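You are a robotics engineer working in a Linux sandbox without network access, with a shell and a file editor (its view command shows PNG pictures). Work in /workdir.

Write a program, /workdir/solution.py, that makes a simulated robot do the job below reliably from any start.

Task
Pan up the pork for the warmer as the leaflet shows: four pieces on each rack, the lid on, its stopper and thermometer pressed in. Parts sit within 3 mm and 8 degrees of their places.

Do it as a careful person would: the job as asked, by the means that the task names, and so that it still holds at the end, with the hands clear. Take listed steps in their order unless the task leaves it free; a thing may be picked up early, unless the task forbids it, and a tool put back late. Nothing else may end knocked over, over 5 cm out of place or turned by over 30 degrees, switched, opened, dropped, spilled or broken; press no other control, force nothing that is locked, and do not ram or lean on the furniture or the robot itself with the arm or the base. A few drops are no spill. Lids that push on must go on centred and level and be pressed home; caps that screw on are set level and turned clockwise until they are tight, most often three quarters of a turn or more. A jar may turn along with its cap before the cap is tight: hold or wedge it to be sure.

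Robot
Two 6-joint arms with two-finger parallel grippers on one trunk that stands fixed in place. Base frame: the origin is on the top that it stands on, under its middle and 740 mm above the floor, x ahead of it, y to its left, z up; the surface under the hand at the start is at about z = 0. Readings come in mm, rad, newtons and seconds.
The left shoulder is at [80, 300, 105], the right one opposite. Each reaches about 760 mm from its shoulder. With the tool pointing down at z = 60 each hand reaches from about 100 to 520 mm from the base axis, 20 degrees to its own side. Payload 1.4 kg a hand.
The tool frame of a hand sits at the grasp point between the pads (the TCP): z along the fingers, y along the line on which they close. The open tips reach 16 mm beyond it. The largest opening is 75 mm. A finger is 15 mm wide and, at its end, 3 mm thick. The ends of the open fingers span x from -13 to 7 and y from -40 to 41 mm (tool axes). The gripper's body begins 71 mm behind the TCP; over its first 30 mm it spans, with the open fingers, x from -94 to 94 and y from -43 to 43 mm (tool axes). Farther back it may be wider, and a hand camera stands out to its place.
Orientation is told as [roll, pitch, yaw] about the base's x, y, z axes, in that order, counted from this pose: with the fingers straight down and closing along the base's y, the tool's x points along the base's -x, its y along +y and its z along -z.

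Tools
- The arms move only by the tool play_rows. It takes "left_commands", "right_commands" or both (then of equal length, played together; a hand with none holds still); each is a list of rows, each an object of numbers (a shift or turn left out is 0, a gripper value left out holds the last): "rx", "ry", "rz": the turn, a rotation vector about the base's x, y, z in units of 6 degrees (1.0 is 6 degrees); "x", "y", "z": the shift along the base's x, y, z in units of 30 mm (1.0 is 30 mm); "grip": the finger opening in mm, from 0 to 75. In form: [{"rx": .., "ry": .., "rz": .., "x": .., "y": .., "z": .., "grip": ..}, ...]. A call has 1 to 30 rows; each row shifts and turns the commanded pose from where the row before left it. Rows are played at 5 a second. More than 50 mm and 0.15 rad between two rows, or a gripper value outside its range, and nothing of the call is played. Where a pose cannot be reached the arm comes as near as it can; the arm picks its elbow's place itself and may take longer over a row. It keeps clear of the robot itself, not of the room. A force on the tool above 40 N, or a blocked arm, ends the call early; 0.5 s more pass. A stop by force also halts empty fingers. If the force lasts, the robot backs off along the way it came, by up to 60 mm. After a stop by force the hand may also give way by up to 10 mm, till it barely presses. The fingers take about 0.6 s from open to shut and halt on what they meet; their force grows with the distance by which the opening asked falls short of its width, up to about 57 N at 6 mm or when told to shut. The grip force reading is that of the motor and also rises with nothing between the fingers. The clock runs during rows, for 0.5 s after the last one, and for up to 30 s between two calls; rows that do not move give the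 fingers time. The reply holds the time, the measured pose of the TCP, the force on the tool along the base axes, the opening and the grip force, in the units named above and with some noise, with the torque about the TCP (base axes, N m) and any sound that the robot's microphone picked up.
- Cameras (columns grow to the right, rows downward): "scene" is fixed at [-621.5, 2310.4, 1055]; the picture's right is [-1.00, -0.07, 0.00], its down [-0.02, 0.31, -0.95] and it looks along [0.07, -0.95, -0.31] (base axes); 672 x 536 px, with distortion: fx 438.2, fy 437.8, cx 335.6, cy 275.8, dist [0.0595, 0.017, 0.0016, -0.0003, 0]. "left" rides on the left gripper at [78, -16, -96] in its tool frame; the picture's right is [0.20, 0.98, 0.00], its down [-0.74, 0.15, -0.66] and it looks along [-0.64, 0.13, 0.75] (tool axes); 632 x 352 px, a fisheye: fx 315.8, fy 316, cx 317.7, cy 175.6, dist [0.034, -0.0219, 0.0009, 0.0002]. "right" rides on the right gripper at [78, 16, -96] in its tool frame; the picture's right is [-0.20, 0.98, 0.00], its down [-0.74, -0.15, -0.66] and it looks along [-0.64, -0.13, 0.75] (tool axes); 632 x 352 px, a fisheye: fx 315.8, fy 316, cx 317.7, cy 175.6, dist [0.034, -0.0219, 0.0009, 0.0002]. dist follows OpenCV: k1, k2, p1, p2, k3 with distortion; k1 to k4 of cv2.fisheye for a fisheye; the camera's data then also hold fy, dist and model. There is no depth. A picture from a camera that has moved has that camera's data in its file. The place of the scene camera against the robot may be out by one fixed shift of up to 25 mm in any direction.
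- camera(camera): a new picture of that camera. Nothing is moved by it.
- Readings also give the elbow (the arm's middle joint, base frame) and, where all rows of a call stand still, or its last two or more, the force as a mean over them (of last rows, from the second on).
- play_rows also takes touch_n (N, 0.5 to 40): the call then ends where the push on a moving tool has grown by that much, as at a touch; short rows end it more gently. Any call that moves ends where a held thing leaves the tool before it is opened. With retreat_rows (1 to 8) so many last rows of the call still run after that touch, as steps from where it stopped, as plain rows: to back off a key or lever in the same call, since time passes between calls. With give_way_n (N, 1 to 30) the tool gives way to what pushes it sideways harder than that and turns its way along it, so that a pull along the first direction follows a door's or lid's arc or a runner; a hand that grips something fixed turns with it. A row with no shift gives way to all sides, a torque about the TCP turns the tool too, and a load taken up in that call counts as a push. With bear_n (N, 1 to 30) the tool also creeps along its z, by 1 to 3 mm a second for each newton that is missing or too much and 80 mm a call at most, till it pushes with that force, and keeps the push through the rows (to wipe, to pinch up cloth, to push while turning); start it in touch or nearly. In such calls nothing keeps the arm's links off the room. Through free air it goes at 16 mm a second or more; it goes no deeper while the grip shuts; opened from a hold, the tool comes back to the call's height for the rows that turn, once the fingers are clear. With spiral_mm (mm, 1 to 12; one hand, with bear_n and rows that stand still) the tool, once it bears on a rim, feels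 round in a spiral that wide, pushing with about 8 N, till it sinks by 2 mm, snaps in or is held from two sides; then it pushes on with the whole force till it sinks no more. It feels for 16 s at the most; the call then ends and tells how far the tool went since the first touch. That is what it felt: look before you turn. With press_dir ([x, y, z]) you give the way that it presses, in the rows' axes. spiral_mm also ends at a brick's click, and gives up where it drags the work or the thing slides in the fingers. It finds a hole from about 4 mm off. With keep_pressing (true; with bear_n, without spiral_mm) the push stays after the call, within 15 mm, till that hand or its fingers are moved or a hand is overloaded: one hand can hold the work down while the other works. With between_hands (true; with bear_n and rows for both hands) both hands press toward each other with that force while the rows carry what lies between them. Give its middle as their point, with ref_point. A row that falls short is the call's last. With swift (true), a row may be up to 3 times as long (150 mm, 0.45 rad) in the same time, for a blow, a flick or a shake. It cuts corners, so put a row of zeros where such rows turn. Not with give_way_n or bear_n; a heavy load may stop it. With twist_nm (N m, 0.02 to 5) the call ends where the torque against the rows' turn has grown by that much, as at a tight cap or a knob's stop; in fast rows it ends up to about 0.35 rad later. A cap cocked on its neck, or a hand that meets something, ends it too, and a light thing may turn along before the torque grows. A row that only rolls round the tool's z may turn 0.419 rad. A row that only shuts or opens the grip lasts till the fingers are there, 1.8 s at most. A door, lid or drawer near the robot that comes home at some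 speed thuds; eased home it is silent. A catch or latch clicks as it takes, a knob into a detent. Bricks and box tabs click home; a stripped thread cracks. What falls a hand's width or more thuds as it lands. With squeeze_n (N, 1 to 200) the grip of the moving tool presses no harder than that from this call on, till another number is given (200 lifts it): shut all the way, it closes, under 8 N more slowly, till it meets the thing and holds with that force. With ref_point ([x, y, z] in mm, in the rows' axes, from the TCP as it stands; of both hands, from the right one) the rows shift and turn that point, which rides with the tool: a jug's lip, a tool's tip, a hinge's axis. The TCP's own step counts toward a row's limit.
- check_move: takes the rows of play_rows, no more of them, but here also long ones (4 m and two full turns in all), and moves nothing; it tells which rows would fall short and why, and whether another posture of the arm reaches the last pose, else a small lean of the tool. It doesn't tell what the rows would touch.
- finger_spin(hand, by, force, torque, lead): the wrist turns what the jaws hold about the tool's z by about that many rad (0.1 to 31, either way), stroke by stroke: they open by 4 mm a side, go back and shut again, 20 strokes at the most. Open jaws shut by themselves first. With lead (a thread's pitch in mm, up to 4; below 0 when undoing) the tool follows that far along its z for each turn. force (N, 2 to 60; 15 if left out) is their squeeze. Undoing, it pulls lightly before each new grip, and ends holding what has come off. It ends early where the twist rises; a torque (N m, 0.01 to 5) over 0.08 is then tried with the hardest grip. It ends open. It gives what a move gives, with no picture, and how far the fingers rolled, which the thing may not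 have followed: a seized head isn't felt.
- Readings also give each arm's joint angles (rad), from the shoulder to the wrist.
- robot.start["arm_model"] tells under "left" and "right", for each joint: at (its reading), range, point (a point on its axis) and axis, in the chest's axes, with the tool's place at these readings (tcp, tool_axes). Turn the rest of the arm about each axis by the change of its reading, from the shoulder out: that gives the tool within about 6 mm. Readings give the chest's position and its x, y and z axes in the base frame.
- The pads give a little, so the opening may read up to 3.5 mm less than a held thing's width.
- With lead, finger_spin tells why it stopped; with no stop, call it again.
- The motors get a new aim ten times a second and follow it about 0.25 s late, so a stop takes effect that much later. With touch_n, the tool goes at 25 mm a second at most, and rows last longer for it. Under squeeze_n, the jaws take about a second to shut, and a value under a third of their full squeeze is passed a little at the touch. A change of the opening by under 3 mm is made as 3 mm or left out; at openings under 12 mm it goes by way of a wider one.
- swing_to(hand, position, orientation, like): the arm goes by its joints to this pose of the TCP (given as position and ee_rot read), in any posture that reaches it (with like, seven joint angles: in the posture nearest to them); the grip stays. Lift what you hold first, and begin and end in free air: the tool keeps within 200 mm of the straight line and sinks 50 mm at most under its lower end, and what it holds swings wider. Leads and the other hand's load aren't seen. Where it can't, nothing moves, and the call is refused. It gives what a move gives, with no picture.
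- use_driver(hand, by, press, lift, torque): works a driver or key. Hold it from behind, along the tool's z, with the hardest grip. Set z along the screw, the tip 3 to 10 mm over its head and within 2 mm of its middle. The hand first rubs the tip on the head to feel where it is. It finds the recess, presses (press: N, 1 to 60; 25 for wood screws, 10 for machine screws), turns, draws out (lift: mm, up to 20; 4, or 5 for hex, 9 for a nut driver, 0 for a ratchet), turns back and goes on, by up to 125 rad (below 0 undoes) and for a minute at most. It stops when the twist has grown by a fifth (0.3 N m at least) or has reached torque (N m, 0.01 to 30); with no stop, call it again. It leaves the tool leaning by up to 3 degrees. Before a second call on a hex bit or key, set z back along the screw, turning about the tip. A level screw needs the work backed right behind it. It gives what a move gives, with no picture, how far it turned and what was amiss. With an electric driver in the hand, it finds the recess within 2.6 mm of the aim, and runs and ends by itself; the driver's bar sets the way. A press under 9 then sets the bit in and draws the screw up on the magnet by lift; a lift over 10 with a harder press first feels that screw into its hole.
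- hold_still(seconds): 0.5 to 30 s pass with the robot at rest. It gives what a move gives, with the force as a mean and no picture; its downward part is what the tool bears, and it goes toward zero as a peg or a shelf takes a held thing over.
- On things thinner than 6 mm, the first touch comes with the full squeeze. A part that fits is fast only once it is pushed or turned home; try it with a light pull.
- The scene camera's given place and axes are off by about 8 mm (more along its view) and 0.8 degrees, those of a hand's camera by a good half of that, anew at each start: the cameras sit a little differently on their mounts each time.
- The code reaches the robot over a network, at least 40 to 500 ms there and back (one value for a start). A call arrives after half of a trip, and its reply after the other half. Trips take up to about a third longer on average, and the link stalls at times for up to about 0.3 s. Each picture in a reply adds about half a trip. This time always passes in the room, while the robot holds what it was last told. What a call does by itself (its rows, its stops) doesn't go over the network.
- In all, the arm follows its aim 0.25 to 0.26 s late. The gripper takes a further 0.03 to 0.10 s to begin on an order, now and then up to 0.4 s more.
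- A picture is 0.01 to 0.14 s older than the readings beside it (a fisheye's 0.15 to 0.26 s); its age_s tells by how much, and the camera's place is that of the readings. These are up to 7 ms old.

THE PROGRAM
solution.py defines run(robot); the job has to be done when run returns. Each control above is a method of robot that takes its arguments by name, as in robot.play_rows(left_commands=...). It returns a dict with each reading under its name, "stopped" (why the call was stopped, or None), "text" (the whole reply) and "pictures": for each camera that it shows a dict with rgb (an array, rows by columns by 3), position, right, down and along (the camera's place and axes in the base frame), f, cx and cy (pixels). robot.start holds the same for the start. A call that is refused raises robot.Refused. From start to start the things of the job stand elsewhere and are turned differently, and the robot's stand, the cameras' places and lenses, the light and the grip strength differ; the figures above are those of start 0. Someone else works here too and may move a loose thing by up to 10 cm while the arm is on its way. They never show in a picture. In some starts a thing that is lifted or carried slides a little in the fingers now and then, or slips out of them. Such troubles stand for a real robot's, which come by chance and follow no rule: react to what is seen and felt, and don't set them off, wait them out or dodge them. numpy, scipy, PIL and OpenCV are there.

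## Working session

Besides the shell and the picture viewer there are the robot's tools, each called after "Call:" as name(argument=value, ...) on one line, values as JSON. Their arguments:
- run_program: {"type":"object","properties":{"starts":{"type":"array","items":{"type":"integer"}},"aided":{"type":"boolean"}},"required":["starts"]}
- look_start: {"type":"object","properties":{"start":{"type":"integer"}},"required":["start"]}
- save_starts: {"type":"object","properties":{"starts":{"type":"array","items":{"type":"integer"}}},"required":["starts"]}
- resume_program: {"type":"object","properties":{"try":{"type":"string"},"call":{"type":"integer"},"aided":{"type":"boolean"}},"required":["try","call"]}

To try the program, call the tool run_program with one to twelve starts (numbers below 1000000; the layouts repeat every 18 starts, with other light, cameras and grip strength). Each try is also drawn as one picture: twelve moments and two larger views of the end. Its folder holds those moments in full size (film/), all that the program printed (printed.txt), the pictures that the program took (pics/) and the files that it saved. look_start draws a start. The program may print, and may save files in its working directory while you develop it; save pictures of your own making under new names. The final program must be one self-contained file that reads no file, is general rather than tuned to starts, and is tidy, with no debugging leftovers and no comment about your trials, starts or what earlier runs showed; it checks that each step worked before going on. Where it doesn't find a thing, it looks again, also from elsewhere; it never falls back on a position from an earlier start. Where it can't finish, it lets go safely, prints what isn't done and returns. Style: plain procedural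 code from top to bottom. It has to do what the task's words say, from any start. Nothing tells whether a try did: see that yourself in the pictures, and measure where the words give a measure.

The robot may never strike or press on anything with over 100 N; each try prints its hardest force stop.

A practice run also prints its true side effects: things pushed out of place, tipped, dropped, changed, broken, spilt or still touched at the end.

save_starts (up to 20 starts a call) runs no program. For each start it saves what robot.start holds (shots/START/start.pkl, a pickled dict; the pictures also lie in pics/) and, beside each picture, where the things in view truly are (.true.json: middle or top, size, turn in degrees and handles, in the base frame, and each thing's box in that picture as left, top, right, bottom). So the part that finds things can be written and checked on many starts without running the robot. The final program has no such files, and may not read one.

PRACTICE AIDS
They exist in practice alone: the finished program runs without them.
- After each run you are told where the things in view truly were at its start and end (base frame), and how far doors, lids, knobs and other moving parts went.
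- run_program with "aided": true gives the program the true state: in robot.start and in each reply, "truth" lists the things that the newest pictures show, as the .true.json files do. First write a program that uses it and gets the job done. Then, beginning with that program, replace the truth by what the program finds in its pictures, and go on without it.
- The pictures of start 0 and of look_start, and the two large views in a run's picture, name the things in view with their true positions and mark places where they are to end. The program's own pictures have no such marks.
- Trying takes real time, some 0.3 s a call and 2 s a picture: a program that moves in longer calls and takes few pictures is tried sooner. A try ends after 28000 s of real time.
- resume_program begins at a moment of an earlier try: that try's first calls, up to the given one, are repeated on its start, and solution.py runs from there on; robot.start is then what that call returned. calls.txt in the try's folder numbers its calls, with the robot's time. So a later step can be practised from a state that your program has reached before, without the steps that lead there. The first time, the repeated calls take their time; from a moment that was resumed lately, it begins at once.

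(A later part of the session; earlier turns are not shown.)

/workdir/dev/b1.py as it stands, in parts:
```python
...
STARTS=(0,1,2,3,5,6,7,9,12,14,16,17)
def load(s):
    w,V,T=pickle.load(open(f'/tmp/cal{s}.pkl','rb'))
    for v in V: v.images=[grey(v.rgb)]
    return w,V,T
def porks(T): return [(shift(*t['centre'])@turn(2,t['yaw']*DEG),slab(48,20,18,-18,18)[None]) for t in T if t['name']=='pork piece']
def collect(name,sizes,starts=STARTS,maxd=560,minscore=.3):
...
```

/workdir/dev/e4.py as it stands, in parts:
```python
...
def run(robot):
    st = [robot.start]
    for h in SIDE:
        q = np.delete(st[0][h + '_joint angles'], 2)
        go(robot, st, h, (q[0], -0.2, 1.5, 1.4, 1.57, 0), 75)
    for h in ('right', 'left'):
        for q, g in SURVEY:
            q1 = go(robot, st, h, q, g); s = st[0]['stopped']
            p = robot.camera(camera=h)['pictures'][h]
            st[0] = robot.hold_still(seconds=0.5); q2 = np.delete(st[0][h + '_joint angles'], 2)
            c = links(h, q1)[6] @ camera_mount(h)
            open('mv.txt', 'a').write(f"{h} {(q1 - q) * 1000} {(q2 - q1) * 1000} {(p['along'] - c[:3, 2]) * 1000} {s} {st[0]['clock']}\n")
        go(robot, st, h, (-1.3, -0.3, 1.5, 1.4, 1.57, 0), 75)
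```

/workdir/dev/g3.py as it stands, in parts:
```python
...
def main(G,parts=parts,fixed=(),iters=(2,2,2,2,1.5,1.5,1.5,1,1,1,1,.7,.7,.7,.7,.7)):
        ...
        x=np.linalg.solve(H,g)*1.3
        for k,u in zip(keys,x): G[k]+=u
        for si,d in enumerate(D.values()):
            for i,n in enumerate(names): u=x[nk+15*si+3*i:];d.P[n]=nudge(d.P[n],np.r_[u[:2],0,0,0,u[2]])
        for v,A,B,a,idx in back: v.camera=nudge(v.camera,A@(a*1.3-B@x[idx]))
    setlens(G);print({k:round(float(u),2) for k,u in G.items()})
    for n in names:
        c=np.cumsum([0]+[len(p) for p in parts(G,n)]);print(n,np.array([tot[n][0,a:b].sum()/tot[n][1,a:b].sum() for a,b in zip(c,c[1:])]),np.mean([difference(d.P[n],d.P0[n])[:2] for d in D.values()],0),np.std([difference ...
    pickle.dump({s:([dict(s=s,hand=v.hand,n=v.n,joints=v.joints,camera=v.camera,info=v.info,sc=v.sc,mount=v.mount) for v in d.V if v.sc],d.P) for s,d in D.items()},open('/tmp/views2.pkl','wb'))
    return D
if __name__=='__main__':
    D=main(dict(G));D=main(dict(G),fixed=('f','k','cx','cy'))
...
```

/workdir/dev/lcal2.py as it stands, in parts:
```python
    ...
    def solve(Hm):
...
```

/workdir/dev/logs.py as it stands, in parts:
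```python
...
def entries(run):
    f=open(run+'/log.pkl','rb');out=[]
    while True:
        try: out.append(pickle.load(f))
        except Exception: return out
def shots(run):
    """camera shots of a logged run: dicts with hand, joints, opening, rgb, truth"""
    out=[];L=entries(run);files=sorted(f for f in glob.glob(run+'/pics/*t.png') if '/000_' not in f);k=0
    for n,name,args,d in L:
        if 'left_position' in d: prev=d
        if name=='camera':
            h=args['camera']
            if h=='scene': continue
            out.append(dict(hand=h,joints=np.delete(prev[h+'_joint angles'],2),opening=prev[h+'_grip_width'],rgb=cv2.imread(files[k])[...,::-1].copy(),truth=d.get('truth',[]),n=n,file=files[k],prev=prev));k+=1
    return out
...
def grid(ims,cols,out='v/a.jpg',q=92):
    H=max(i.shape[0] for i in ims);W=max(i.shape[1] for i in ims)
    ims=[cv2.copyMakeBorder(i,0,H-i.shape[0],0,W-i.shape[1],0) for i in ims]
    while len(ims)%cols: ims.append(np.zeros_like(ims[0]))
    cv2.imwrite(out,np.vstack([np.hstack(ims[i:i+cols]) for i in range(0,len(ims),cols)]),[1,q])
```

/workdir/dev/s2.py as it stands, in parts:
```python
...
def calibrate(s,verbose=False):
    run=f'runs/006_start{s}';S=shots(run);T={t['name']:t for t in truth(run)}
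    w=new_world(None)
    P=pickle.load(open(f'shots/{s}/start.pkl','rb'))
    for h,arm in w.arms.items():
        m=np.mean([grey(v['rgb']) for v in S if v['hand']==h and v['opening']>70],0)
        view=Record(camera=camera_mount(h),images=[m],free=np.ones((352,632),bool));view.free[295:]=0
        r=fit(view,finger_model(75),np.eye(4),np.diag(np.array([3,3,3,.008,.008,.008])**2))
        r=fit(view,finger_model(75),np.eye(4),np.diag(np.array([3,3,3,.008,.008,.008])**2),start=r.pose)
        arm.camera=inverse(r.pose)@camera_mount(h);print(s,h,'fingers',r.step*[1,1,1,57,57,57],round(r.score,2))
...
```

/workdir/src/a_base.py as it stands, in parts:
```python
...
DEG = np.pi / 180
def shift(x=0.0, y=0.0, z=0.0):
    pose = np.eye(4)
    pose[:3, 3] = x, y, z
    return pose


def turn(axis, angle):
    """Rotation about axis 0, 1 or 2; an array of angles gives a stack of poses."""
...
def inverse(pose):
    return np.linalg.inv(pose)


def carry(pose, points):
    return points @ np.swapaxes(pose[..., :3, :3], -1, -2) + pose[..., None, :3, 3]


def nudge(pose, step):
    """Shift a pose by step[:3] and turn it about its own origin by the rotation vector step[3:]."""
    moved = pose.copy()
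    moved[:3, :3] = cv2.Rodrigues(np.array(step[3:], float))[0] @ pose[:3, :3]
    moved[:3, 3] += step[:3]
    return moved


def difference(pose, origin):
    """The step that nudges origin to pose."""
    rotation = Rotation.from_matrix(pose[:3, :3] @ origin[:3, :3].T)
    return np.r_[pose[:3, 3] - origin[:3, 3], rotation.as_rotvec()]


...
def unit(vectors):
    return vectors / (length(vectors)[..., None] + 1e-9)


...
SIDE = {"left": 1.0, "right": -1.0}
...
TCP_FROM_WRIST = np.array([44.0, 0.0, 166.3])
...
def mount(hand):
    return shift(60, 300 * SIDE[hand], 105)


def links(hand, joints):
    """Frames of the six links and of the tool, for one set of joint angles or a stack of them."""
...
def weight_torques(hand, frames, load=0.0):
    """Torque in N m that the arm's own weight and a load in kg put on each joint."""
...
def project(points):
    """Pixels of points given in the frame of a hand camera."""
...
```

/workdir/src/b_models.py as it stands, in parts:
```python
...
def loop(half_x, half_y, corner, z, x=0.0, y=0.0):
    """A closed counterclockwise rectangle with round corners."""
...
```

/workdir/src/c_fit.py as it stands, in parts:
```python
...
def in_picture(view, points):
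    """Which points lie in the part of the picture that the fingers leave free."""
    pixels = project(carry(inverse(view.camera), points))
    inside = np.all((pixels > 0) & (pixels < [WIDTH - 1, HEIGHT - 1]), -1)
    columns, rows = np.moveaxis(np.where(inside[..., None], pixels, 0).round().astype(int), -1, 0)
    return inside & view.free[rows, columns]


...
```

View /workdir/v/a.jpg

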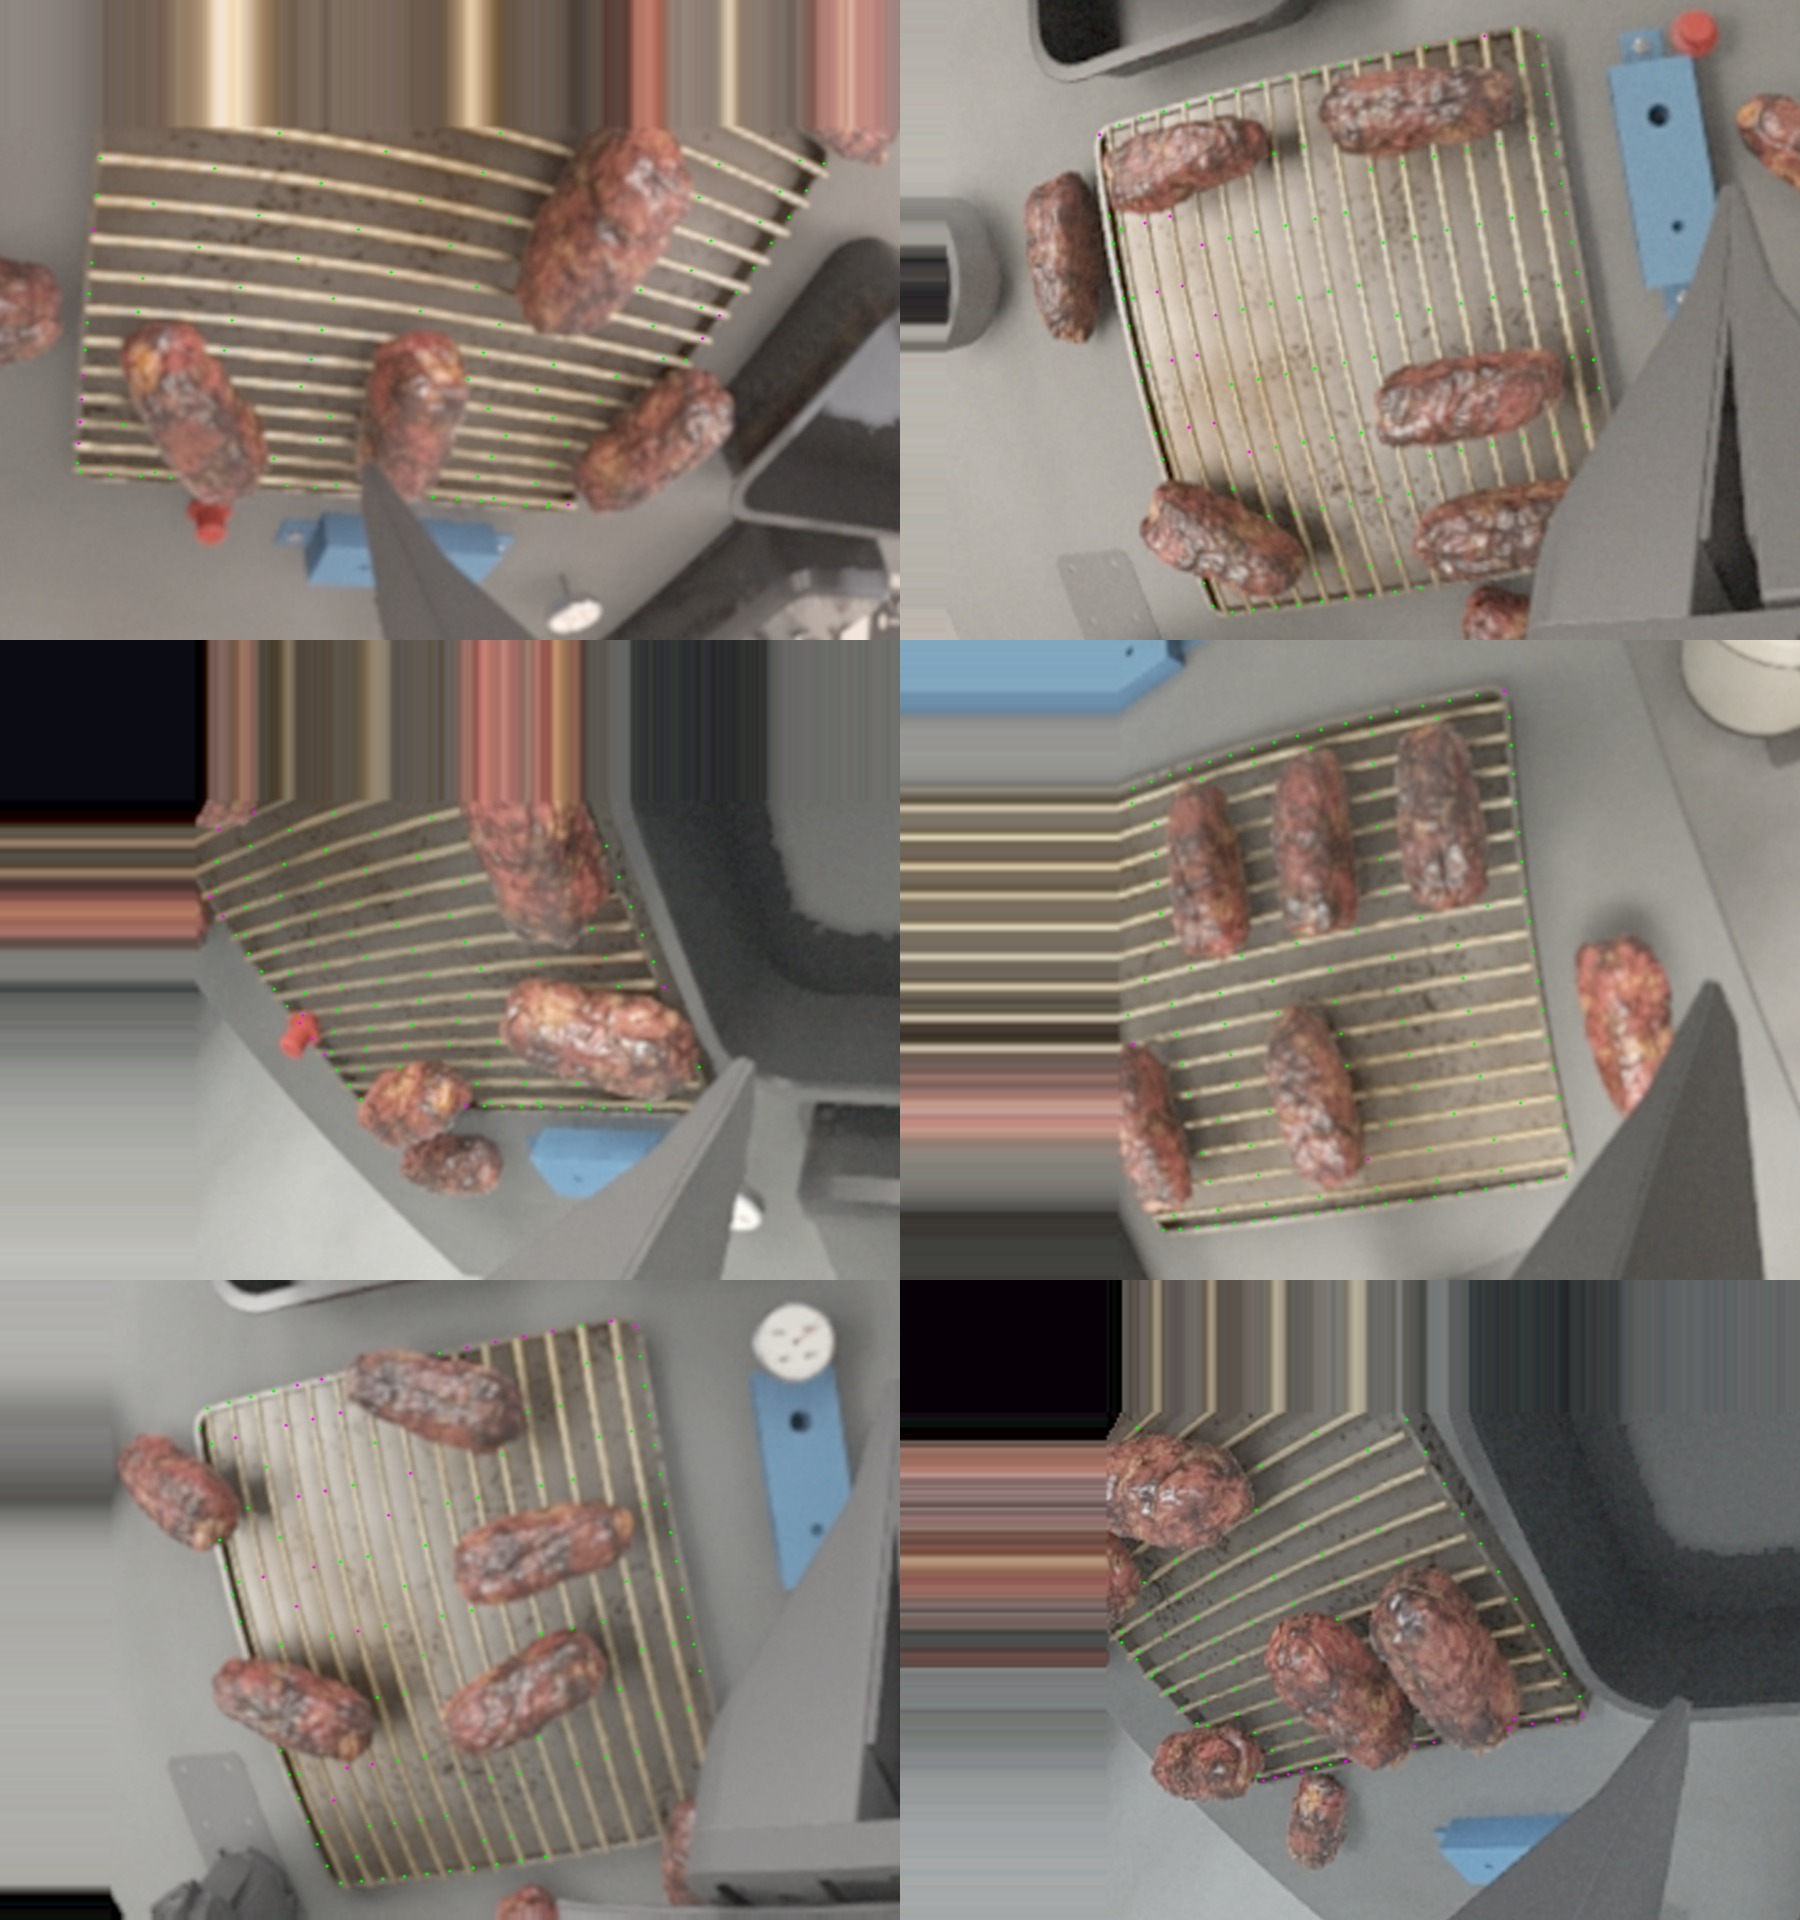

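```bash
cd /workdir; cat > dev/g4.py <<'E'
from lib import *
from scipy.optimize import least_squares
D=pickle.load(open('/tmp/views2.pkl','rb'))
groups=[]
for s,(V,P) in D.items():
    L=entries(f'runs/006_start{s}')
    for h in SIDE:
        g=[v for v in V if v['hand']==h and sum(a*b for a,b in v['sc'].values())>150]
        for v in g:
            v['tq']=weight_torques(h,links(h,v['joints']))
            qs=[np.delete(d[h+'_joint angles'],2) for n,name,a,d in L if n<v['n'] and name=='hold_still'];qs=[q for q in qs if np.abs(q-v['joints']).max()>.05]
            dq=v['joints']-qs[-1];v['dir']=np.tanh(dq/.05)
            v['W']=np.linalg.cholesky(np.linalg.inv(np.linalg.inv(v['info'])*1+np.diag([.3,.3,.3,5e-4,5e-4,5e-4])**2)).T
        groups.append((s,h,g))
def links2(h,q,geo):
    side=SIDE[h];T=mount(h)@turn(2,-side*q[0])
    for st in (shift(20+geo[0])@turn(1,q[1]),shift(z=264+geo[1])@turn(1,q[2]),shift(-60+geo[2],0,245+geo[3])@turn(1,q[3]),shift(geo[5],0,74+geo[4])@turn(0,side*(np.pi/2-q[4])),turn(2,-side*q[5]),shift(*TCP_FROM_WRIST)): T=T@st
    return T
def unpack(x,spec):
    o={};i=0
    for k,s in spec.items(): s=np.array(s,float);o[k]=x[i:i+len(s)]*s;i+=len(s)
    return o
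def run(own,shared,verbose=False):
    no=sum(len(s) for s in own.values());ns=sum(len(s) for s in shared.values())
    def res(xo,xs,h,g,raw=False):
        a=unpack(xo,own);b=unpack(xs,shared);get=lambda k:a.get(k,np.zeros(6))+b.get(k,np.zeros(6))+b.get(k+h,np.zeros(6));out=[]
        B=nudge(mount(h),get('base')*[1,1,1,DEG,DEG,DEG])@inverse(mount(h))
        for v in g:
            q=v['joints']+(get('off')+get('give')*v['tq']+get('back')*np.tanh(v['tq']/.05)+get('dir')*v['dir']+get('scale')*v['joints']+get('sin')*np.sin(v['joints'])+get('cos')*np.cos(v['joints']))*DEG
            C=B@links2(h,q,get('geo'))@nudge(v['mount'],get('cam')*[1,1,1,DEG,DEG,DEG]);d=difference(C,v['camera'])
            out.append(d if raw else v['W']@d)
        return np.concatenate(out)
    X=np.zeros((len(groups),no));xs=np.zeros(ns)
    for it in range(4):
        H=np.eye(ns);gg=-xs.copy();back=[];chi=0;n=0;ld=0
        for x,(s,h,g) in zip(X,groups):
            r=res(x,xs,h,g);wt=np.repeat(1/np.sqrt(1+(r.reshape(-1,6)**2).sum(1)/60),6) if it>1 else np.ones(len(r))
            J=np.array([(res(x+e*1e-4,xs,h,g)-r)*1e4 for e in np.eye(no)]).T*wt[:,None];K=np.array([(res(x,xs+e*1e-4,h,g)-r)*1e4 for e in np.eye(ns)]).T*wt[:,None];r=r*wt
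            A=np.linalg.inv(np.eye(no)+J.T@J);B=J.T@K;a=-J.T@r-x;H+=K.T@K-B.T@A@B;gg+=-K.T@r-B.T@A@a;back.append((x,A,B,a));chi+=r@r+x@x;n+=len(r);ld-=np.linalg.slogdet(A)[1]
        d=np.linalg.solve(H,gg);xs+=d
        for x,A,B,a in back: x+=A@(a-B@d)
    R=np.concatenate([res(x,xs,h,g,True) for x,(s,h,g) in zip(X,groups)]).reshape(-1,6)
    print('own',list(own),'chi/n %.2f  evidence %.0f'%(chi/n,chi+ld),'median res',np.median(np.abs(R),0)*[1,1,1,57,57,57])
    for k,v in unpack(xs,shared).items(): print('   shared',k,v)
    for k in own: print('   own rms',k,np.sqrt(np.mean([unpack(x,own)[k]**2 for x in X],0)))
    if verbose:
        for x,(s,h,g) in zip(X,groups): print(s,h,len(g),*unpack(x,own).values())
    return X,xs
if __name__=='__main__':
    own=dict(off=[2]*6,give=[0,.03,.03,.2,.3,.7],base=[6,6,6,.8,.8,.8]);sh=dict(give=[0,1,1,1,1,1],base=[9,9,9,2,2,2],off=[3]*6)
    run(own,sh)
    run({**own,'cam':[1,1,1,.3,.3,.3]},{**sh,'cam':[3,3,3,1,1,1]})
    run(own,{**sh,'geo':[5]*6})
    run(own,{**sh,'back':[1]*6})
    run(own,{**sh,'dir':[1]*6})
    run({**own,'geo':[2]*6},sh)
    run({**own,'scale':[.5]*6},sh)
E
time OMP_NUM_THREADS=1 python3 dev/g4.py
```

```text
Traceback (most recent call last):
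  File "/workdir/dev/g4.py", line 13, in <module>
    v['W']=np.linalg.cholesky(np.linalg.inv(np.linalg.inv(v['info'])*1+np.diag([.3,.3,.3,5e-4,5e-4,5e-4])**2)).T
           ~~~~~~~~~~~~~~~~~~^^^^^^^^^^^^^^^^^^^^^^^^^^^^^^^^^^^^^^^^^^^^^^^^^^^^^^^^^^^^^^^^^^^^^^^^^^^^^^^^^
numpy.linalg.LinAlgError: Matrix is not positive definite

real	0m0.363s
user	0m0.267s
sys	0m0.059s
```

```bash
cd /workdir; sed -i "s/np.linalg.inv(v\['info'\])\*1+/np.linalg.inv(v['info']+np.diag([1e-4]*3+[1]*3))*1+/" dev/g4.py; time OMP_NUM_THREADS=1 python3 dev/g4.py
```

```text
Traceback (most recent call last):
  File "/workdir/dev/g4.py", line 12, in <module>
    dq=v['joints']-qs[-1];v['dir']=np.tanh(dq/.05)
                   ~~^^^^
IndexError: list index out of range

real	0m0.340s
user	0m0.302s
sys	0m0.032s
```

```bash
cd /workdir; sed -i "s/dq=v\['joints'\]-qs\[-1\];/dq=v['joints']-(qs[-1] if qs else np.array([0,-.2,1.5,1.4,1.57,0]));/" dev/g4.py; time OMP_NUM_THREADS=1 python3 dev/g4.py
```

```text
own ['off', 'give', 'base'] chi/n 3.17  evidence 5584 median res [1.26 1.24 0.65 0.16 0.15 0.12]
   shared give [0.   0.07 0.36 0.43 0.82 0.  ]
   shared base [ 2.89 -0.23 -1.7   0.03 -0.88 -0.01]
   shared off [-0.06  0.26 -1.71  0.5   0.06 -0.82]
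   own rms off [0.33 0.42 1.06 2.52 1.28 2.33]
   own rms give [0.   0.02 0.01 0.17 0.26 0.  ]
   own rms base [9.47 2.62 4.32 0.23 0.43 0.05]
own ['off', 'give', 'base', 'cam'] chi/n 2.44  evidence 5115 median res [0.91 0.69 0.39 0.09 0.11 0.11]
   shared give [0.   0.07 0.11 0.22 0.57 0.  ]
   shared base [ 3.09  0.1  -0.14 -0.08 -0.82 -0.09]
   shared off [-0.05 -0.01  0.16  0.07  0.03 -0.83]
   shared cam [-1.16 -0.35 -1.75  0.07  0.11 -0.27]
   own rms off [0.36 0.44 0.69 2.16 1.35 2.25]
   own rms give [0.   0.02 0.01 0.15 0.21 0.  ]
   own rms base [8.98 2.58 2.84 0.23 0.45 0.06]
   own rms cam [0.86 0.83 0.65 0.14 0.12 0.15]
own ['off', 'give', 'base'] chi/n 3.08  evidence 5482 median res [1.19 1.23 0.6  0.15 0.15 0.12]
   shared give [ 0.    0.11  0.39 -0.76  0.81  0.  ]
   shared base [  2.9   -0.14 -15.73   0.03  -0.92  -0.03]
   shared off [-0.07 -0.42 -1.64  1.41  0.06 -0.82]
   shared geo [ 4.04  0.67 -2.73  3.08 -9.91 -0.32]
   own rms off [0.33 0.45 1.16 2.64 1.28 2.34]
   own rms give [0.   0.03 0.01 0.17 0.27 0.  ]
   own rms base [9.5  2.66 4.87 0.24 0.43 0.05]
own ['off', 'give', 'base'] chi/n 3.16  evidence 5570 median res [1.28 1.24 0.66 0.15 0.15 0.12]
   shared give [0.   0.06 0.36 0.45 0.45 0.  ]
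   shared base [ 2.9  -0.24 -1.68  0.03 -0.86 -0.01]
   shared off [-0.04  0.31 -1.54  0.44  0.05 -0.81]
   shared back [ 0.   -0.07 -0.17  0.04  0.13  0.  ]
   own rms off [0.33 0.42 1.05 2.51 1.29 2.33]
   own rms give [0.   0.02 0.01 0.17 0.26 0.  ]
   own rms base [9.46 2.61 4.28 0.23 0.43 0.05]
own ['off', 'give', 'base'] chi/n 2.51  evidence 4854 median res [1.28 1.03 0.65 0.15 0.16 0.07]
   shared give [0.   0.05 0.2  0.3  0.79 0.  ]
   shared base [ 2.79 -0.37 -2.44  0.04 -0.92  0.03]
   shared off [ 0.03  0.45 -1.22  0.71  0.06 -0.76]
   shared dir [-0.15 -0.01 -0.01 -0.01 -0.03 -0.04]
   own rms off [0.32 0.4  1.06 2.54 1.28 2.33]
   own rms give [0.   0.02 0.01 0.17 0.23 0.  ]
   own rms base [9.61 2.53 4.3  0.21 0.42 0.05]
own ['off', 'give', 'base', 'geo'] chi/n 3.08  evidence 5612 median res [1.17 1.26 0.61 0.17 0.14 0.12]
   shared give [ 0.    0.09  0.52 -0.05  0.82  0.  ]
   shared base [ 2.98 -0.25 -6.99  0.03 -0.89 -0.01]
   shared off [-0.05  0.01 -3.23  1.69  0.07 -0.81]
   own rms off [0.33 0.5  0.87 2.15 1.28 2.33]
   own rms give [0.   0.02 0.   0.12 0.26 0.  ]
   own rms base [9.71 2.61 4.69 0.25 0.44 0.05]
   own rms geo [1.57 1.34 0.57 1.3  1.86 1.25]
own ['off', 'give', 'base', 'scale'] chi/n 2.85  evidence 5704 median res [1.29 1.28 0.61 0.18 0.16 0.09]
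   shared give [0.   0.07 0.26 0.7  2.22 0.  ]
   shared base [ 2.48 -0.18 -1.13  0.04 -0.91  0.  ]
   shared off [-0.06  0.3  -1.21  0.38 -0.76 -0.81]
   own rms off [0.31 0.37 0.96 2.51 1.31 2.33]
   own rms give [0.   0.01 0.   0.12 0.09 0.  ]
   own rms base [9.55 2.67 3.99 0.28 0.41 0.05]
   own rms scale [0.11 0.21 0.23 0.33 0.56 0.09]
real	0m25.001s
user	0m24.966s
sys	0m0.028s
```

```bash
cd /workdir; cat > dev/g5.py <<'E'
from g4 import *
own=dict(off=[2]*6,give=[0,.03,.03,.2,.3,0],base=[10,10,10,.8,.8,.8],cam=[1,1,1,.3,.3,.3]);sh=dict(give=[0,1,1,1,1,1],base=[9,9,9,2,2,2],off=[3]*6,dir=[1]*6,cam=[3,3,3,1,1,1])
run(own,sh,True)
E
OMP_NUM_THREADS=1 python3 dev/g5.py
```

```text
own ['off', 'give', 'base', 'cam'] chi/n 1.69  evidence 4355 median res [0.81 0.67 0.42 0.09 0.11 0.06]
   shared give [ 0.    0.07 -0.05  0.15  0.75  0.  ]
   shared base [ 2.75  0.   -0.53 -0.06 -0.87 -0.08]
   shared off [-0.02  0.15  0.59  0.33  0.   -0.84]
   shared dir [-0.15 -0.02 -0.   -0.02 -0.05 -0.03]
   shared cam [-1.15 -0.39 -1.12  0.08  0.15 -0.24]
   own rms off [0.35 0.42 0.68 2.2  1.35 2.26]
   own rms give [0.   0.03 0.01 0.14 0.18 0.  ]
   own rms base [9.2  2.52 2.83 0.23 0.45 0.06]
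   own rms cam [0.89 0.86 0.59 0.13 0.13 0.15]
0 left 10 [ 0.42  0.62 -0.85  4.02  3.05  0.92] [ 0.   -0.04 -0.01  0.06 -0.02  0.  ] [13.16 -4.19 -6.33 -0.16 -0.31 -0.07] [-0.71  0.35 -0.21  0.19  0.09 -0.08]
0 right 5 [-0.45  0.83 -1.19  6.39 -1.65 -0.11] [ 0.   -0.05 -0.01  0.24 -0.15  0.  ] [27.8   0.06 -0.83 -0.63  0.88 -0.08] [-3.64 -3.67 -0.51  0.26  0.03  0.59]
1 left 10 [ 0.34  0.43 -0.19  0.92  1.68 -0.88] [ 0.   -0.04  0.    0.14  0.1   0.  ] [ 2.98 -3.53 -1.62 -0.2  -0.28 -0.06] [ 0.14  0.38  0.11  0.11 -0.13 -0.06]
1 right 6 [ 0.99 -0.09  1.16 -1.97  3.24  0.41] [0.   0.01 0.   0.14 0.51 0.  ] [-2.84  2.42  4.24  0.51 -0.33  0.16] [ 1.11 -0.46 -0.9  -0.18  0.13  0.13]
2 left 10 [ 0.16 -0.26 -0.28  0.32  1.19 -4.42] [ 0.   -0.    0.    0.04 -0.02  0.  ] [ 0.41 -6.14 -1.77 -0.08  0.36 -0.03] [ 0.45  0.17 -0.38 -0.29  0.06  0.06]
2 right 6 [ 0.07  0.39  0.77  3.71  0.5  -0.43] [0.   0.04 0.   0.05 0.33 0.  ] [18.44  1.75 -1.27  0.39 -0.78  0.01] [ 0.57 -0.28 -0.42 -0.18  0.05  0.06]
3 left 10 [-0.18 -0.65  0.52 -2.91 -0.79 -4.73] [ 0.    0.   -0.01 -0.17 -0.25  0.  ] [-11.18  -1.59   2.52  -0.03   0.43   0.03] [-0.04  0.82  0.67 -0.1  -0.32 -0.04]
3 right 6 [-0.52 -0.41  0.94  0.24 -1.35 -0.95] [ 0.    0.02 -0.    0.08  0.11  0.  ] [ 3.41  1.6   2.96 -0.27  0.09 -0.08] [ 1.02 -0.4  -1.22 -0.07  0.13  0.09]
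5 left 10 [-0.28 -0.01 -1.27 -2.29 -1.69  4.4 ] [ 0.   -0.03  0.    0.14 -0.19  0.  ] [-13.81   6.35  -2.83   0.41   0.31   0.05] [-0.28  0.26  0.02 -0.01  0.03 -0.14]
5 right 6 [-0.19 -0.38  1.5  -1.16 -1.01  1.43] [ 0.    0.02  0.   -0.04  0.07  0.  ] [-1.16 -2.23  6.51 -0.22 -0.09 -0.03] [ 0.57 -0.65 -0.33 -0.11  0.06  0.17]
6 left 10 [ 0.13  0.34 -0.91 -1.35  0.22  1.34] [ 0.   -0.04  0.   -0.07 -0.24  0.  ] [-9.68  0.59 -0.12  0.04  0.13 -0.02] [-0.28  0.28  0.92  0.08 -0.24 -0.08]
6 right 6 [-0.39 -0.87 -0.06  1.17 -1.55 -2.91] [ 0.    0.05  0.   -0.38  0.21  0.  ] [ 3.58  1.75 -0.08  0.05  0.62 -0.06] [ 0.66  0.14  0.63  0.18  0.12 -0.08]
7 left 10 [-0.01 -0.14 -0.31  1.4  -0.37 -0.24] [ 0.    0.    0.   -0.06  0.03  0.  ] [ 4.3   0.54 -2.93 -0.01  0.1   0.  ] [-0.13  0.28 -0.14 -0.07 -0.04 -0.05]
7 right 6 [-0.01 -0.49  0.35 -1.3  -0.58 -1.99] [ 0.    0.02  0.   -0.25 -0.12  0.  ] [-3.82  0.82  2.89  0.18  0.35 -0.  ] [ 0.29 -0.28  0.87 -0.03 -0.09  0.02]
9 left 10 [-0.17  0.29 -0.03 -1.49 -0.64 -0.91] [ 0.    0.01  0.01  0.23 -0.17  0.  ] [-6.16 -0.1  -0.76  0.09 -0.43  0.03] [-0.45  0.3  -0.87  0.04  0.11 -0.02]
9 right 7 [-0.18  0.16 -0.21 -0.92 -0.55  1.38] [ 0.    0.01 -0.01 -0.1  -0.03  0.  ] [-5.67 -0.2   1.07 -0.14 -0.18 -0.03] [-0.14  0.82  0.83  0.12  0.02 -0.14]
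12 left 10 [-0.14  0.25  0.4  -1.33 -0.43  0.75] [ 0.   -0.01 -0.01 -0.03 -0.09  0.  ] [-3.75  0.72  0.35 -0.04 -0.29  0.02] [ 0.4   0.52 -0.27  0.09 -0.2  -0.13]
12 right 6 [-0.1  -0.14  0.2  -1.95 -0.9   0.51] [ 0.    0.02 -0.   -0.19  0.11  0.  ] [-6.59 -1.26  1.41 -0.03 -0.16 -0.02] [ 0.43 -0.36  0.3  -0.03  0.17  0.09]
14 left 10 [-0.08  0.76  0.14 -0.7   0.26  5.08] [ 0.   -0.01 -0.    0.05  0.2   0.  ] [-3.13  1.54 -1.84 -0.09 -1.17  0.01] [-0.46  0.3   0.14 -0.12  0.07 -0.16]
14 right 6 [ 0.39  0.07  0.61 -1.01  1.01 -2.15] [ 0.   -0.02  0.    0.14 -0.09  0.  ] [-0.07  3.52  1.76  0.04 -0.2   0.06] [ 0.38  0.28 -0.5  -0.   -0.05 -0.09]
16 left 10 [ 0.24 -0.07 -0.37  1.6   1.12  1.35] [ 0.   -0.    0.    0.04 -0.04  0.  ] [ 5.48 -0.63 -3.92 -0.06  0.05 -0.04] [-0.47  0.59  0.64  0.17 -0.09 -0.13]
16 right 5 [ 0.63 -0.34 -0.23 -2.26  1.19 -0.37] [ 0.    0.02  0.   -0.08  0.13  0.  ] [-9.55  0.77  2.95  0.12  0.54  0.1 ] [ 0.5  -0.4   0.53 -0.06  0.1   0.08]
17 left 10 [-0.39 -0.04 -0.13  0.49 -0.86 -0.32] [ 0.   -0.01  0.   -0.01 -0.17  0.  ] [ 1.09 -0.98 -2.95  0.14 -0.16  0.06] [-0.18  0.4  -0.28  0.01  0.09 -0.07]
17 right 7 [-0.29 -0.21 -0.29  0.52 -1.07  2.47] [ 0.    0.02  0.01  0.03 -0.14  0.  ] [ 0.14 -1.58 -0.08 -0.04  0.37 -0.05] [ 0.13  0.54  0.25 -0.01 -0.1  -0.04]
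```

```bash
cd /workdir; cat > dev/g5.py <<'E'
from g4 import *
own=dict(off=[.5,.6,.8,2.3,1.5,2.3],give=[0,.03,.03,.2,.3,0],base=[10,3,3,.3,.5,.1],cam=[1,1,1,.2,.2,.2]);sh=dict(give=[0,1,1,1,1,1],base=[9,9,9,2,2,2],off=[3]*6,dir=[1]*6,cam=[3,3,3,1,1,1])
run(own,sh)
run({**own,'geo':[5,1,1,1,1,10]},sh)
run({**own,'dir':[.1]*6},sh)
run({**own,'back':[0,0,0,.2,.2,0]},{**sh,'back':[0,1,1,1,1,0]})
run({**own,'sin':[.3]*6,'cos':[.3]*6},sh)
run(own,{**sh,'baseleft':[3,3,3,1,1,1],'camleft':[2,2,2,1,1,1],'offleft':[1]*6,'geo':[3]*6})
run(own,{**sh,'sin':[1]*6,'cos':[1]*6,'scale':[1]*6})
E
OMP_NUM_THREADS=1 python3 dev/g5.py
```

```text
own ['off', 'give', 'base', 'cam'] chi/n 1.77  evidence 4058 median res [0.8  0.65 0.43 0.1  0.11 0.06]
   shared give [ 0.    0.06 -0.05  0.15  0.75  0.  ]
   shared base [ 2.83 -0.01 -0.99 -0.06 -0.87 -0.07]
   shared off [-0.01  0.17  0.49  0.41  0.01 -0.79]
   shared dir [-0.15 -0.02 -0.   -0.02 -0.04 -0.03]
   shared cam [-1.09 -0.16 -1.17  0.08  0.14 -0.16]
   own rms off [0.38 0.36 0.44 2.14 1.33 2.29]
   own rms give [0.   0.02 0.01 0.15 0.18 0.  ]
   own rms base [9.28 2.51 2.06 0.2  0.43 0.02]
   own rms cam [0.94 0.95 0.6  0.12 0.12 0.07]
own ['off', 'give', 'base', 'cam', 'geo'] chi/n 1.67  evidence 4129 median res [0.76 0.69 0.41 0.09 0.1  0.06]
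   shared give [ 0.    0.08 -0.03 -0.02  0.74  0.  ]
   shared base [ 2.76 -0.02 -2.86 -0.06 -0.89 -0.08]
   shared off [-0.02  0.02 -0.    1.    0.01 -0.81]
   shared dir [-0.15 -0.02  0.01 -0.03 -0.05 -0.03]
   shared cam [-1.08 -0.29 -1.11  0.08  0.14 -0.17]
   own rms off [0.38 0.4  0.33 2.14 1.34 2.29]
   own rms give [0.   0.02 0.01 0.1  0.18 0.  ]
   own rms base [9.1  2.52 1.81 0.19 0.42 0.02]
   own rms cam [0.99 1.21 0.54 0.12 0.12 0.09]
   own rms geo [3.4  0.78 0.14 0.35 0.38 3.43]
own ['off', 'give', 'base', 'cam', 'dir'] chi/n 1.58  evidence 4171 median res [0.82 0.68 0.39 0.09 0.1  0.05]
   shared give [ 0.    0.07 -0.14  0.19  0.71  0.  ]
   shared base [ 2.76  0.11 -1.01 -0.05 -0.85 -0.1 ]
   shared off [-0.03  0.15  0.92  0.39  0.02 -0.8 ]
   shared dir [-0.13 -0.03 -0.01 -0.04 -0.04 -0.03]
   shared cam [-1.03 -0.14 -1.18  0.09  0.15 -0.16]
   own rms off [0.35 0.36 0.42 2.13 1.33 2.29]
   own rms give [0.   0.03 0.   0.13 0.17 0.  ]
   own rms base [9.37 2.55 1.96 0.21 0.42 0.01]
   own rms cam [0.97 0.85 0.55 0.11 0.13 0.07]
   own rms dir [0.05 0.05 0.06 0.04 0.04 0.06]
own ['off', 'give', 'base', 'cam', 'back'] chi/n 1.70  evidence 4025 median res [0.76 0.64 0.4  0.1  0.12 0.06]
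   shared give [ 0.    0.07 -0.02  0.12  0.33  0.  ]
   shared base [ 2.91 -0.   -1.12 -0.06 -0.84 -0.07]
   shared off [ 0.    0.46  0.32  0.37  0.02 -0.76]
   shared dir [-0.14 -0.03 -0.02 -0.02 -0.06 -0.04]
   shared cam [-1.04 -0.16 -1.49  0.07  0.19 -0.18]
   shared back [ 0.   -0.35  0.04  0.04  0.15  0.  ]
   own rms off [0.39 0.36 0.4  2.13 1.34 2.29]
   own rms give [0.   0.02 0.01 0.15 0.21 0.  ]
   own rms base [9.29 2.5  2.02 0.21 0.43 0.02]
   own rms cam [0.94 0.91 0.59 0.11 0.13 0.07]
   own rms back [0.   0.   0.   0.02 0.12 0.  ]
own ['off', 'give', 'base', 'cam', 'sin', 'cos'] chi/n 1.36  evidence 4105 median res [0.7  0.62 0.43 0.09 0.1  0.05]
   shared give [0.   0.08 0.15 0.32 0.61 0.  ]
   shared base [ 2.86 -0.   -1.13 -0.07 -0.82 -0.11]
   shared off [-0.01  0.11 -0.3   0.21  0.01 -0.82]
   shared dir [-0.14 -0.03  0.01  0.02 -0.03 -0.01]
   shared cam [-1.11 -0.29 -1.63  0.09  0.12 -0.18]
   own rms off [0.36 0.3  0.35 2.11 1.35 2.29]
   own rms give [0.   0.01 0.   0.1  0.07 0.  ]
   own rms base [9.26 2.58 2.17 0.19 0.43 0.01]
   own rms cam [0.85 0.98 0.53 0.1  0.15 0.08]
   own rms sin [0.08 0.19 0.17 0.06 0.18 0.12]
   own rms cos [0.12 0.11 0.16 0.19 0.14 0.11]
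own ['off', 'give', 'base', 'cam'] chi/n 1.69  evidence 3972 median res [0.73 0.68 0.43 0.1  0.1  0.06]
   shared give [0.   0.07 0.14 0.25 0.72 0.  ]
   shared base [ 3.29  0.56  3.3  -0.08 -0.77 -0.06]
   shared off [-0.05  0.03 -1.57  1.78 -0.16 -0.95]
   shared dir [-0.15  0.01  0.03 -0.06 -0.05 -0.03]
   shared cam [-1.07 -1.05 -1.34  0.06  0.2  -0.23]
   shared baseleft [-1.2  -1.06 -2.92  0.02 -0.2  -0.03]
   shared camleft [-0.47  0.62  0.39  0.04 -0.1  -0.33]
   shared offleft [ 0.02  0.25 -0.54 -0.07  0.33  0.03]
   shared geo [-0.91 -1.06 -0.95  0.67  8.93  0.2 ]
   own rms off [0.38 0.37 0.42 2.05 1.31 2.27]
   own rms give [0.   0.02 0.01 0.16 0.16 0.  ]
   own rms base [9.18 2.43 1.47 0.2  0.42 0.02]
   own rms cam [0.88 0.86 0.6  0.12 0.11 0.07]
own ['off', 'give', 'base', 'cam'] chi/n 1.57  evidence 3839 median res [0.75 0.63 0.39 0.08 0.1  0.05]
   shared give [0.   0.37 0.16 0.35 2.59 0.  ]
   shared base [ 2.93  0.04 -2.38 -0.07 -0.77 -0.07]
   shared off [-0.04 -0.83 -0.28 -0.04 -2.39 -0.89]
   shared dir [-0.11 -0.04 -0.04  0.02 -0.06 -0.13]
   shared cam [-0.73 -0.33 -2.2   0.08  0.15 -0.22]
   shared sin [-0.2  -0.15 -0.37  0.48  0.04 -0.8 ]
   shared cos [-0.01 -0.46 -0.21  0.26  0.79 -0.07]
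   shared scale [ 0.14 -2.06 -0.   -0.11  1.53  0.47]
   own rms off [0.38 0.38 0.41 2.13 1.34 2.29]
   own rms give [0.   0.02 0.01 0.17 0.16 0.  ]
   own rms base [9.26 2.58 2.05 0.21 0.43 0.02]
   own rms cam [0.91 0.97 0.61 0.12 0.12 0.08]
```

```bash
cd /workdir; cat > dev/p1.py <<'E'
from b1 import *
D=pickle.load(open('/tmp/views2.pkl','rb'))
def views(s):
    w,V,T=load(s);new={v['n']:v for v in D[s][0] if sum(a*b for a,b in v['sc'].values())>150};V=[v for v in V if v.n in new]
    for v in V: v.camera=new[v.n]['camera']
    return V,T,D[s][1]
def tp(t): return shift(*t['centre'])@turn(2,t['yaw']*DEG)
def ortho(v,pose,ex,ey,s,img=None):
    x,y=np.meshgrid(np.arange(-ex,ex,1/s)+.5/s,-(np.arange(-ey,ey,1/s)+.5/s));P=carry(pose,np.stack([x,y,0*x],-1))
    return cv2.remap(v.rgb[...,::-1] if img is None else img,np.float32(project(carry(inverse(v.camera),P))),None,cv2.INTER_CUBIC)
if __name__=='__main__':
    ims=[]
    for s in STARTS[:10]:
        V,T,P=views(s);row=[]
        for t in T:
            if t['name']!='pork piece': continue
            p=tp(t);c=[(unit(v.camera[:3,3]-p[:3,3])[2],i) for i,v in enumerate(V) if in_picture(v,carry(p,loop(52,24,15,0))).all()]
            if not c: row.append(np.zeros((128,240,3),np.uint8));continue
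            v=V[max(c)[1]];im=ortho(v,p,60,32,2);im=(255*np.clip(im/np.percentile(v.rgb,90)*.8,0,1)**.8).astype(np.uint8);cv2.rectangle(im,(120-101,64-44),(120+101,64+44),(0,255,0),1)
            cv2.putText(im,f"{s} t{t['tilt']} a{np.degrees(np.arccos(max(c)[0])):.0f}",(2,12),0,.45,(0,255,255),1);row.append(im)
        ims+=(row+[row[0]*0]*8)[:8]
    grid(ims,8)
E
python3 dev/p1.py
```

```text
(no output)
```

View /workdir/v/a.jpg

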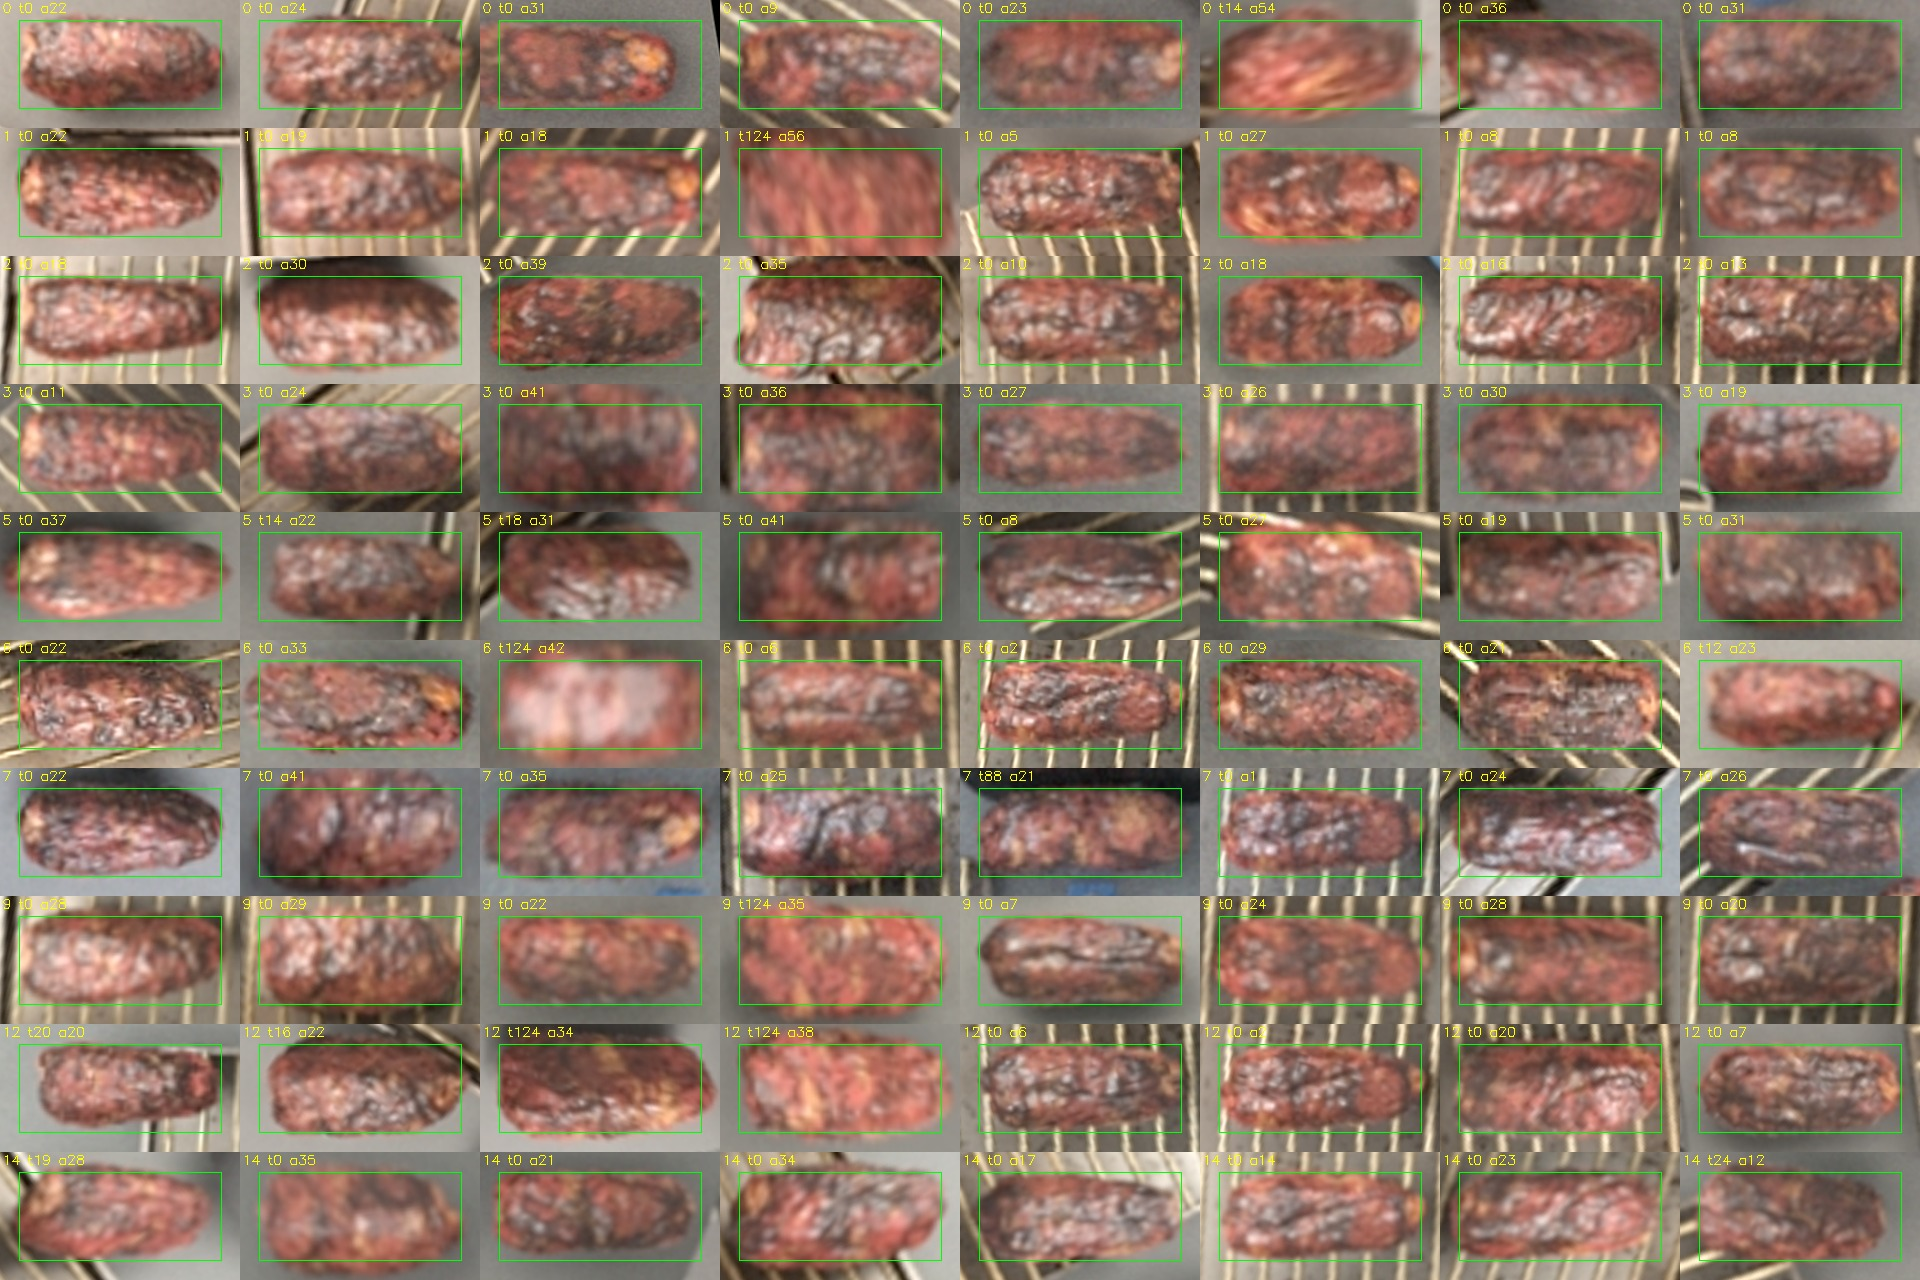

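```bash
cd /workdir; cat > dev/p2.py <<'E'
from p1 import *
def chan(rgb):
    im=cv2.GaussianBlur(rgb.astype(np.float32),(0,0),.7);lg=np.log(im+10);c=lg-lg.mean(2,keepdims=True)
    m=np.median(c[::4,::4].reshape(-1,3),0);c=c-m
    return c
ims=[]
for s,k in ((1,0),(2,4),(17,2),(9,1),(14,2),(7,4)):
    V,T,P=views(s);v=V[k];c=chan(v.rgb);r,g,b=np.moveaxis(c,-1,0)
    f=lambda x:cv2.cvtColor(np.clip(x*400+40,0,255).astype(np.uint8),cv2.COLOR_GRAY2BGR)
    ims+=[(255*(v.rgb[...,::-1]/255)**.7).astype(np.uint8),f(r-g),f(r-1.6*g+.6*b)]
grid(ims,3)
E
python3 dev/p2.py
```

```text
(no output)
```

View /workdir/v/a.jpg

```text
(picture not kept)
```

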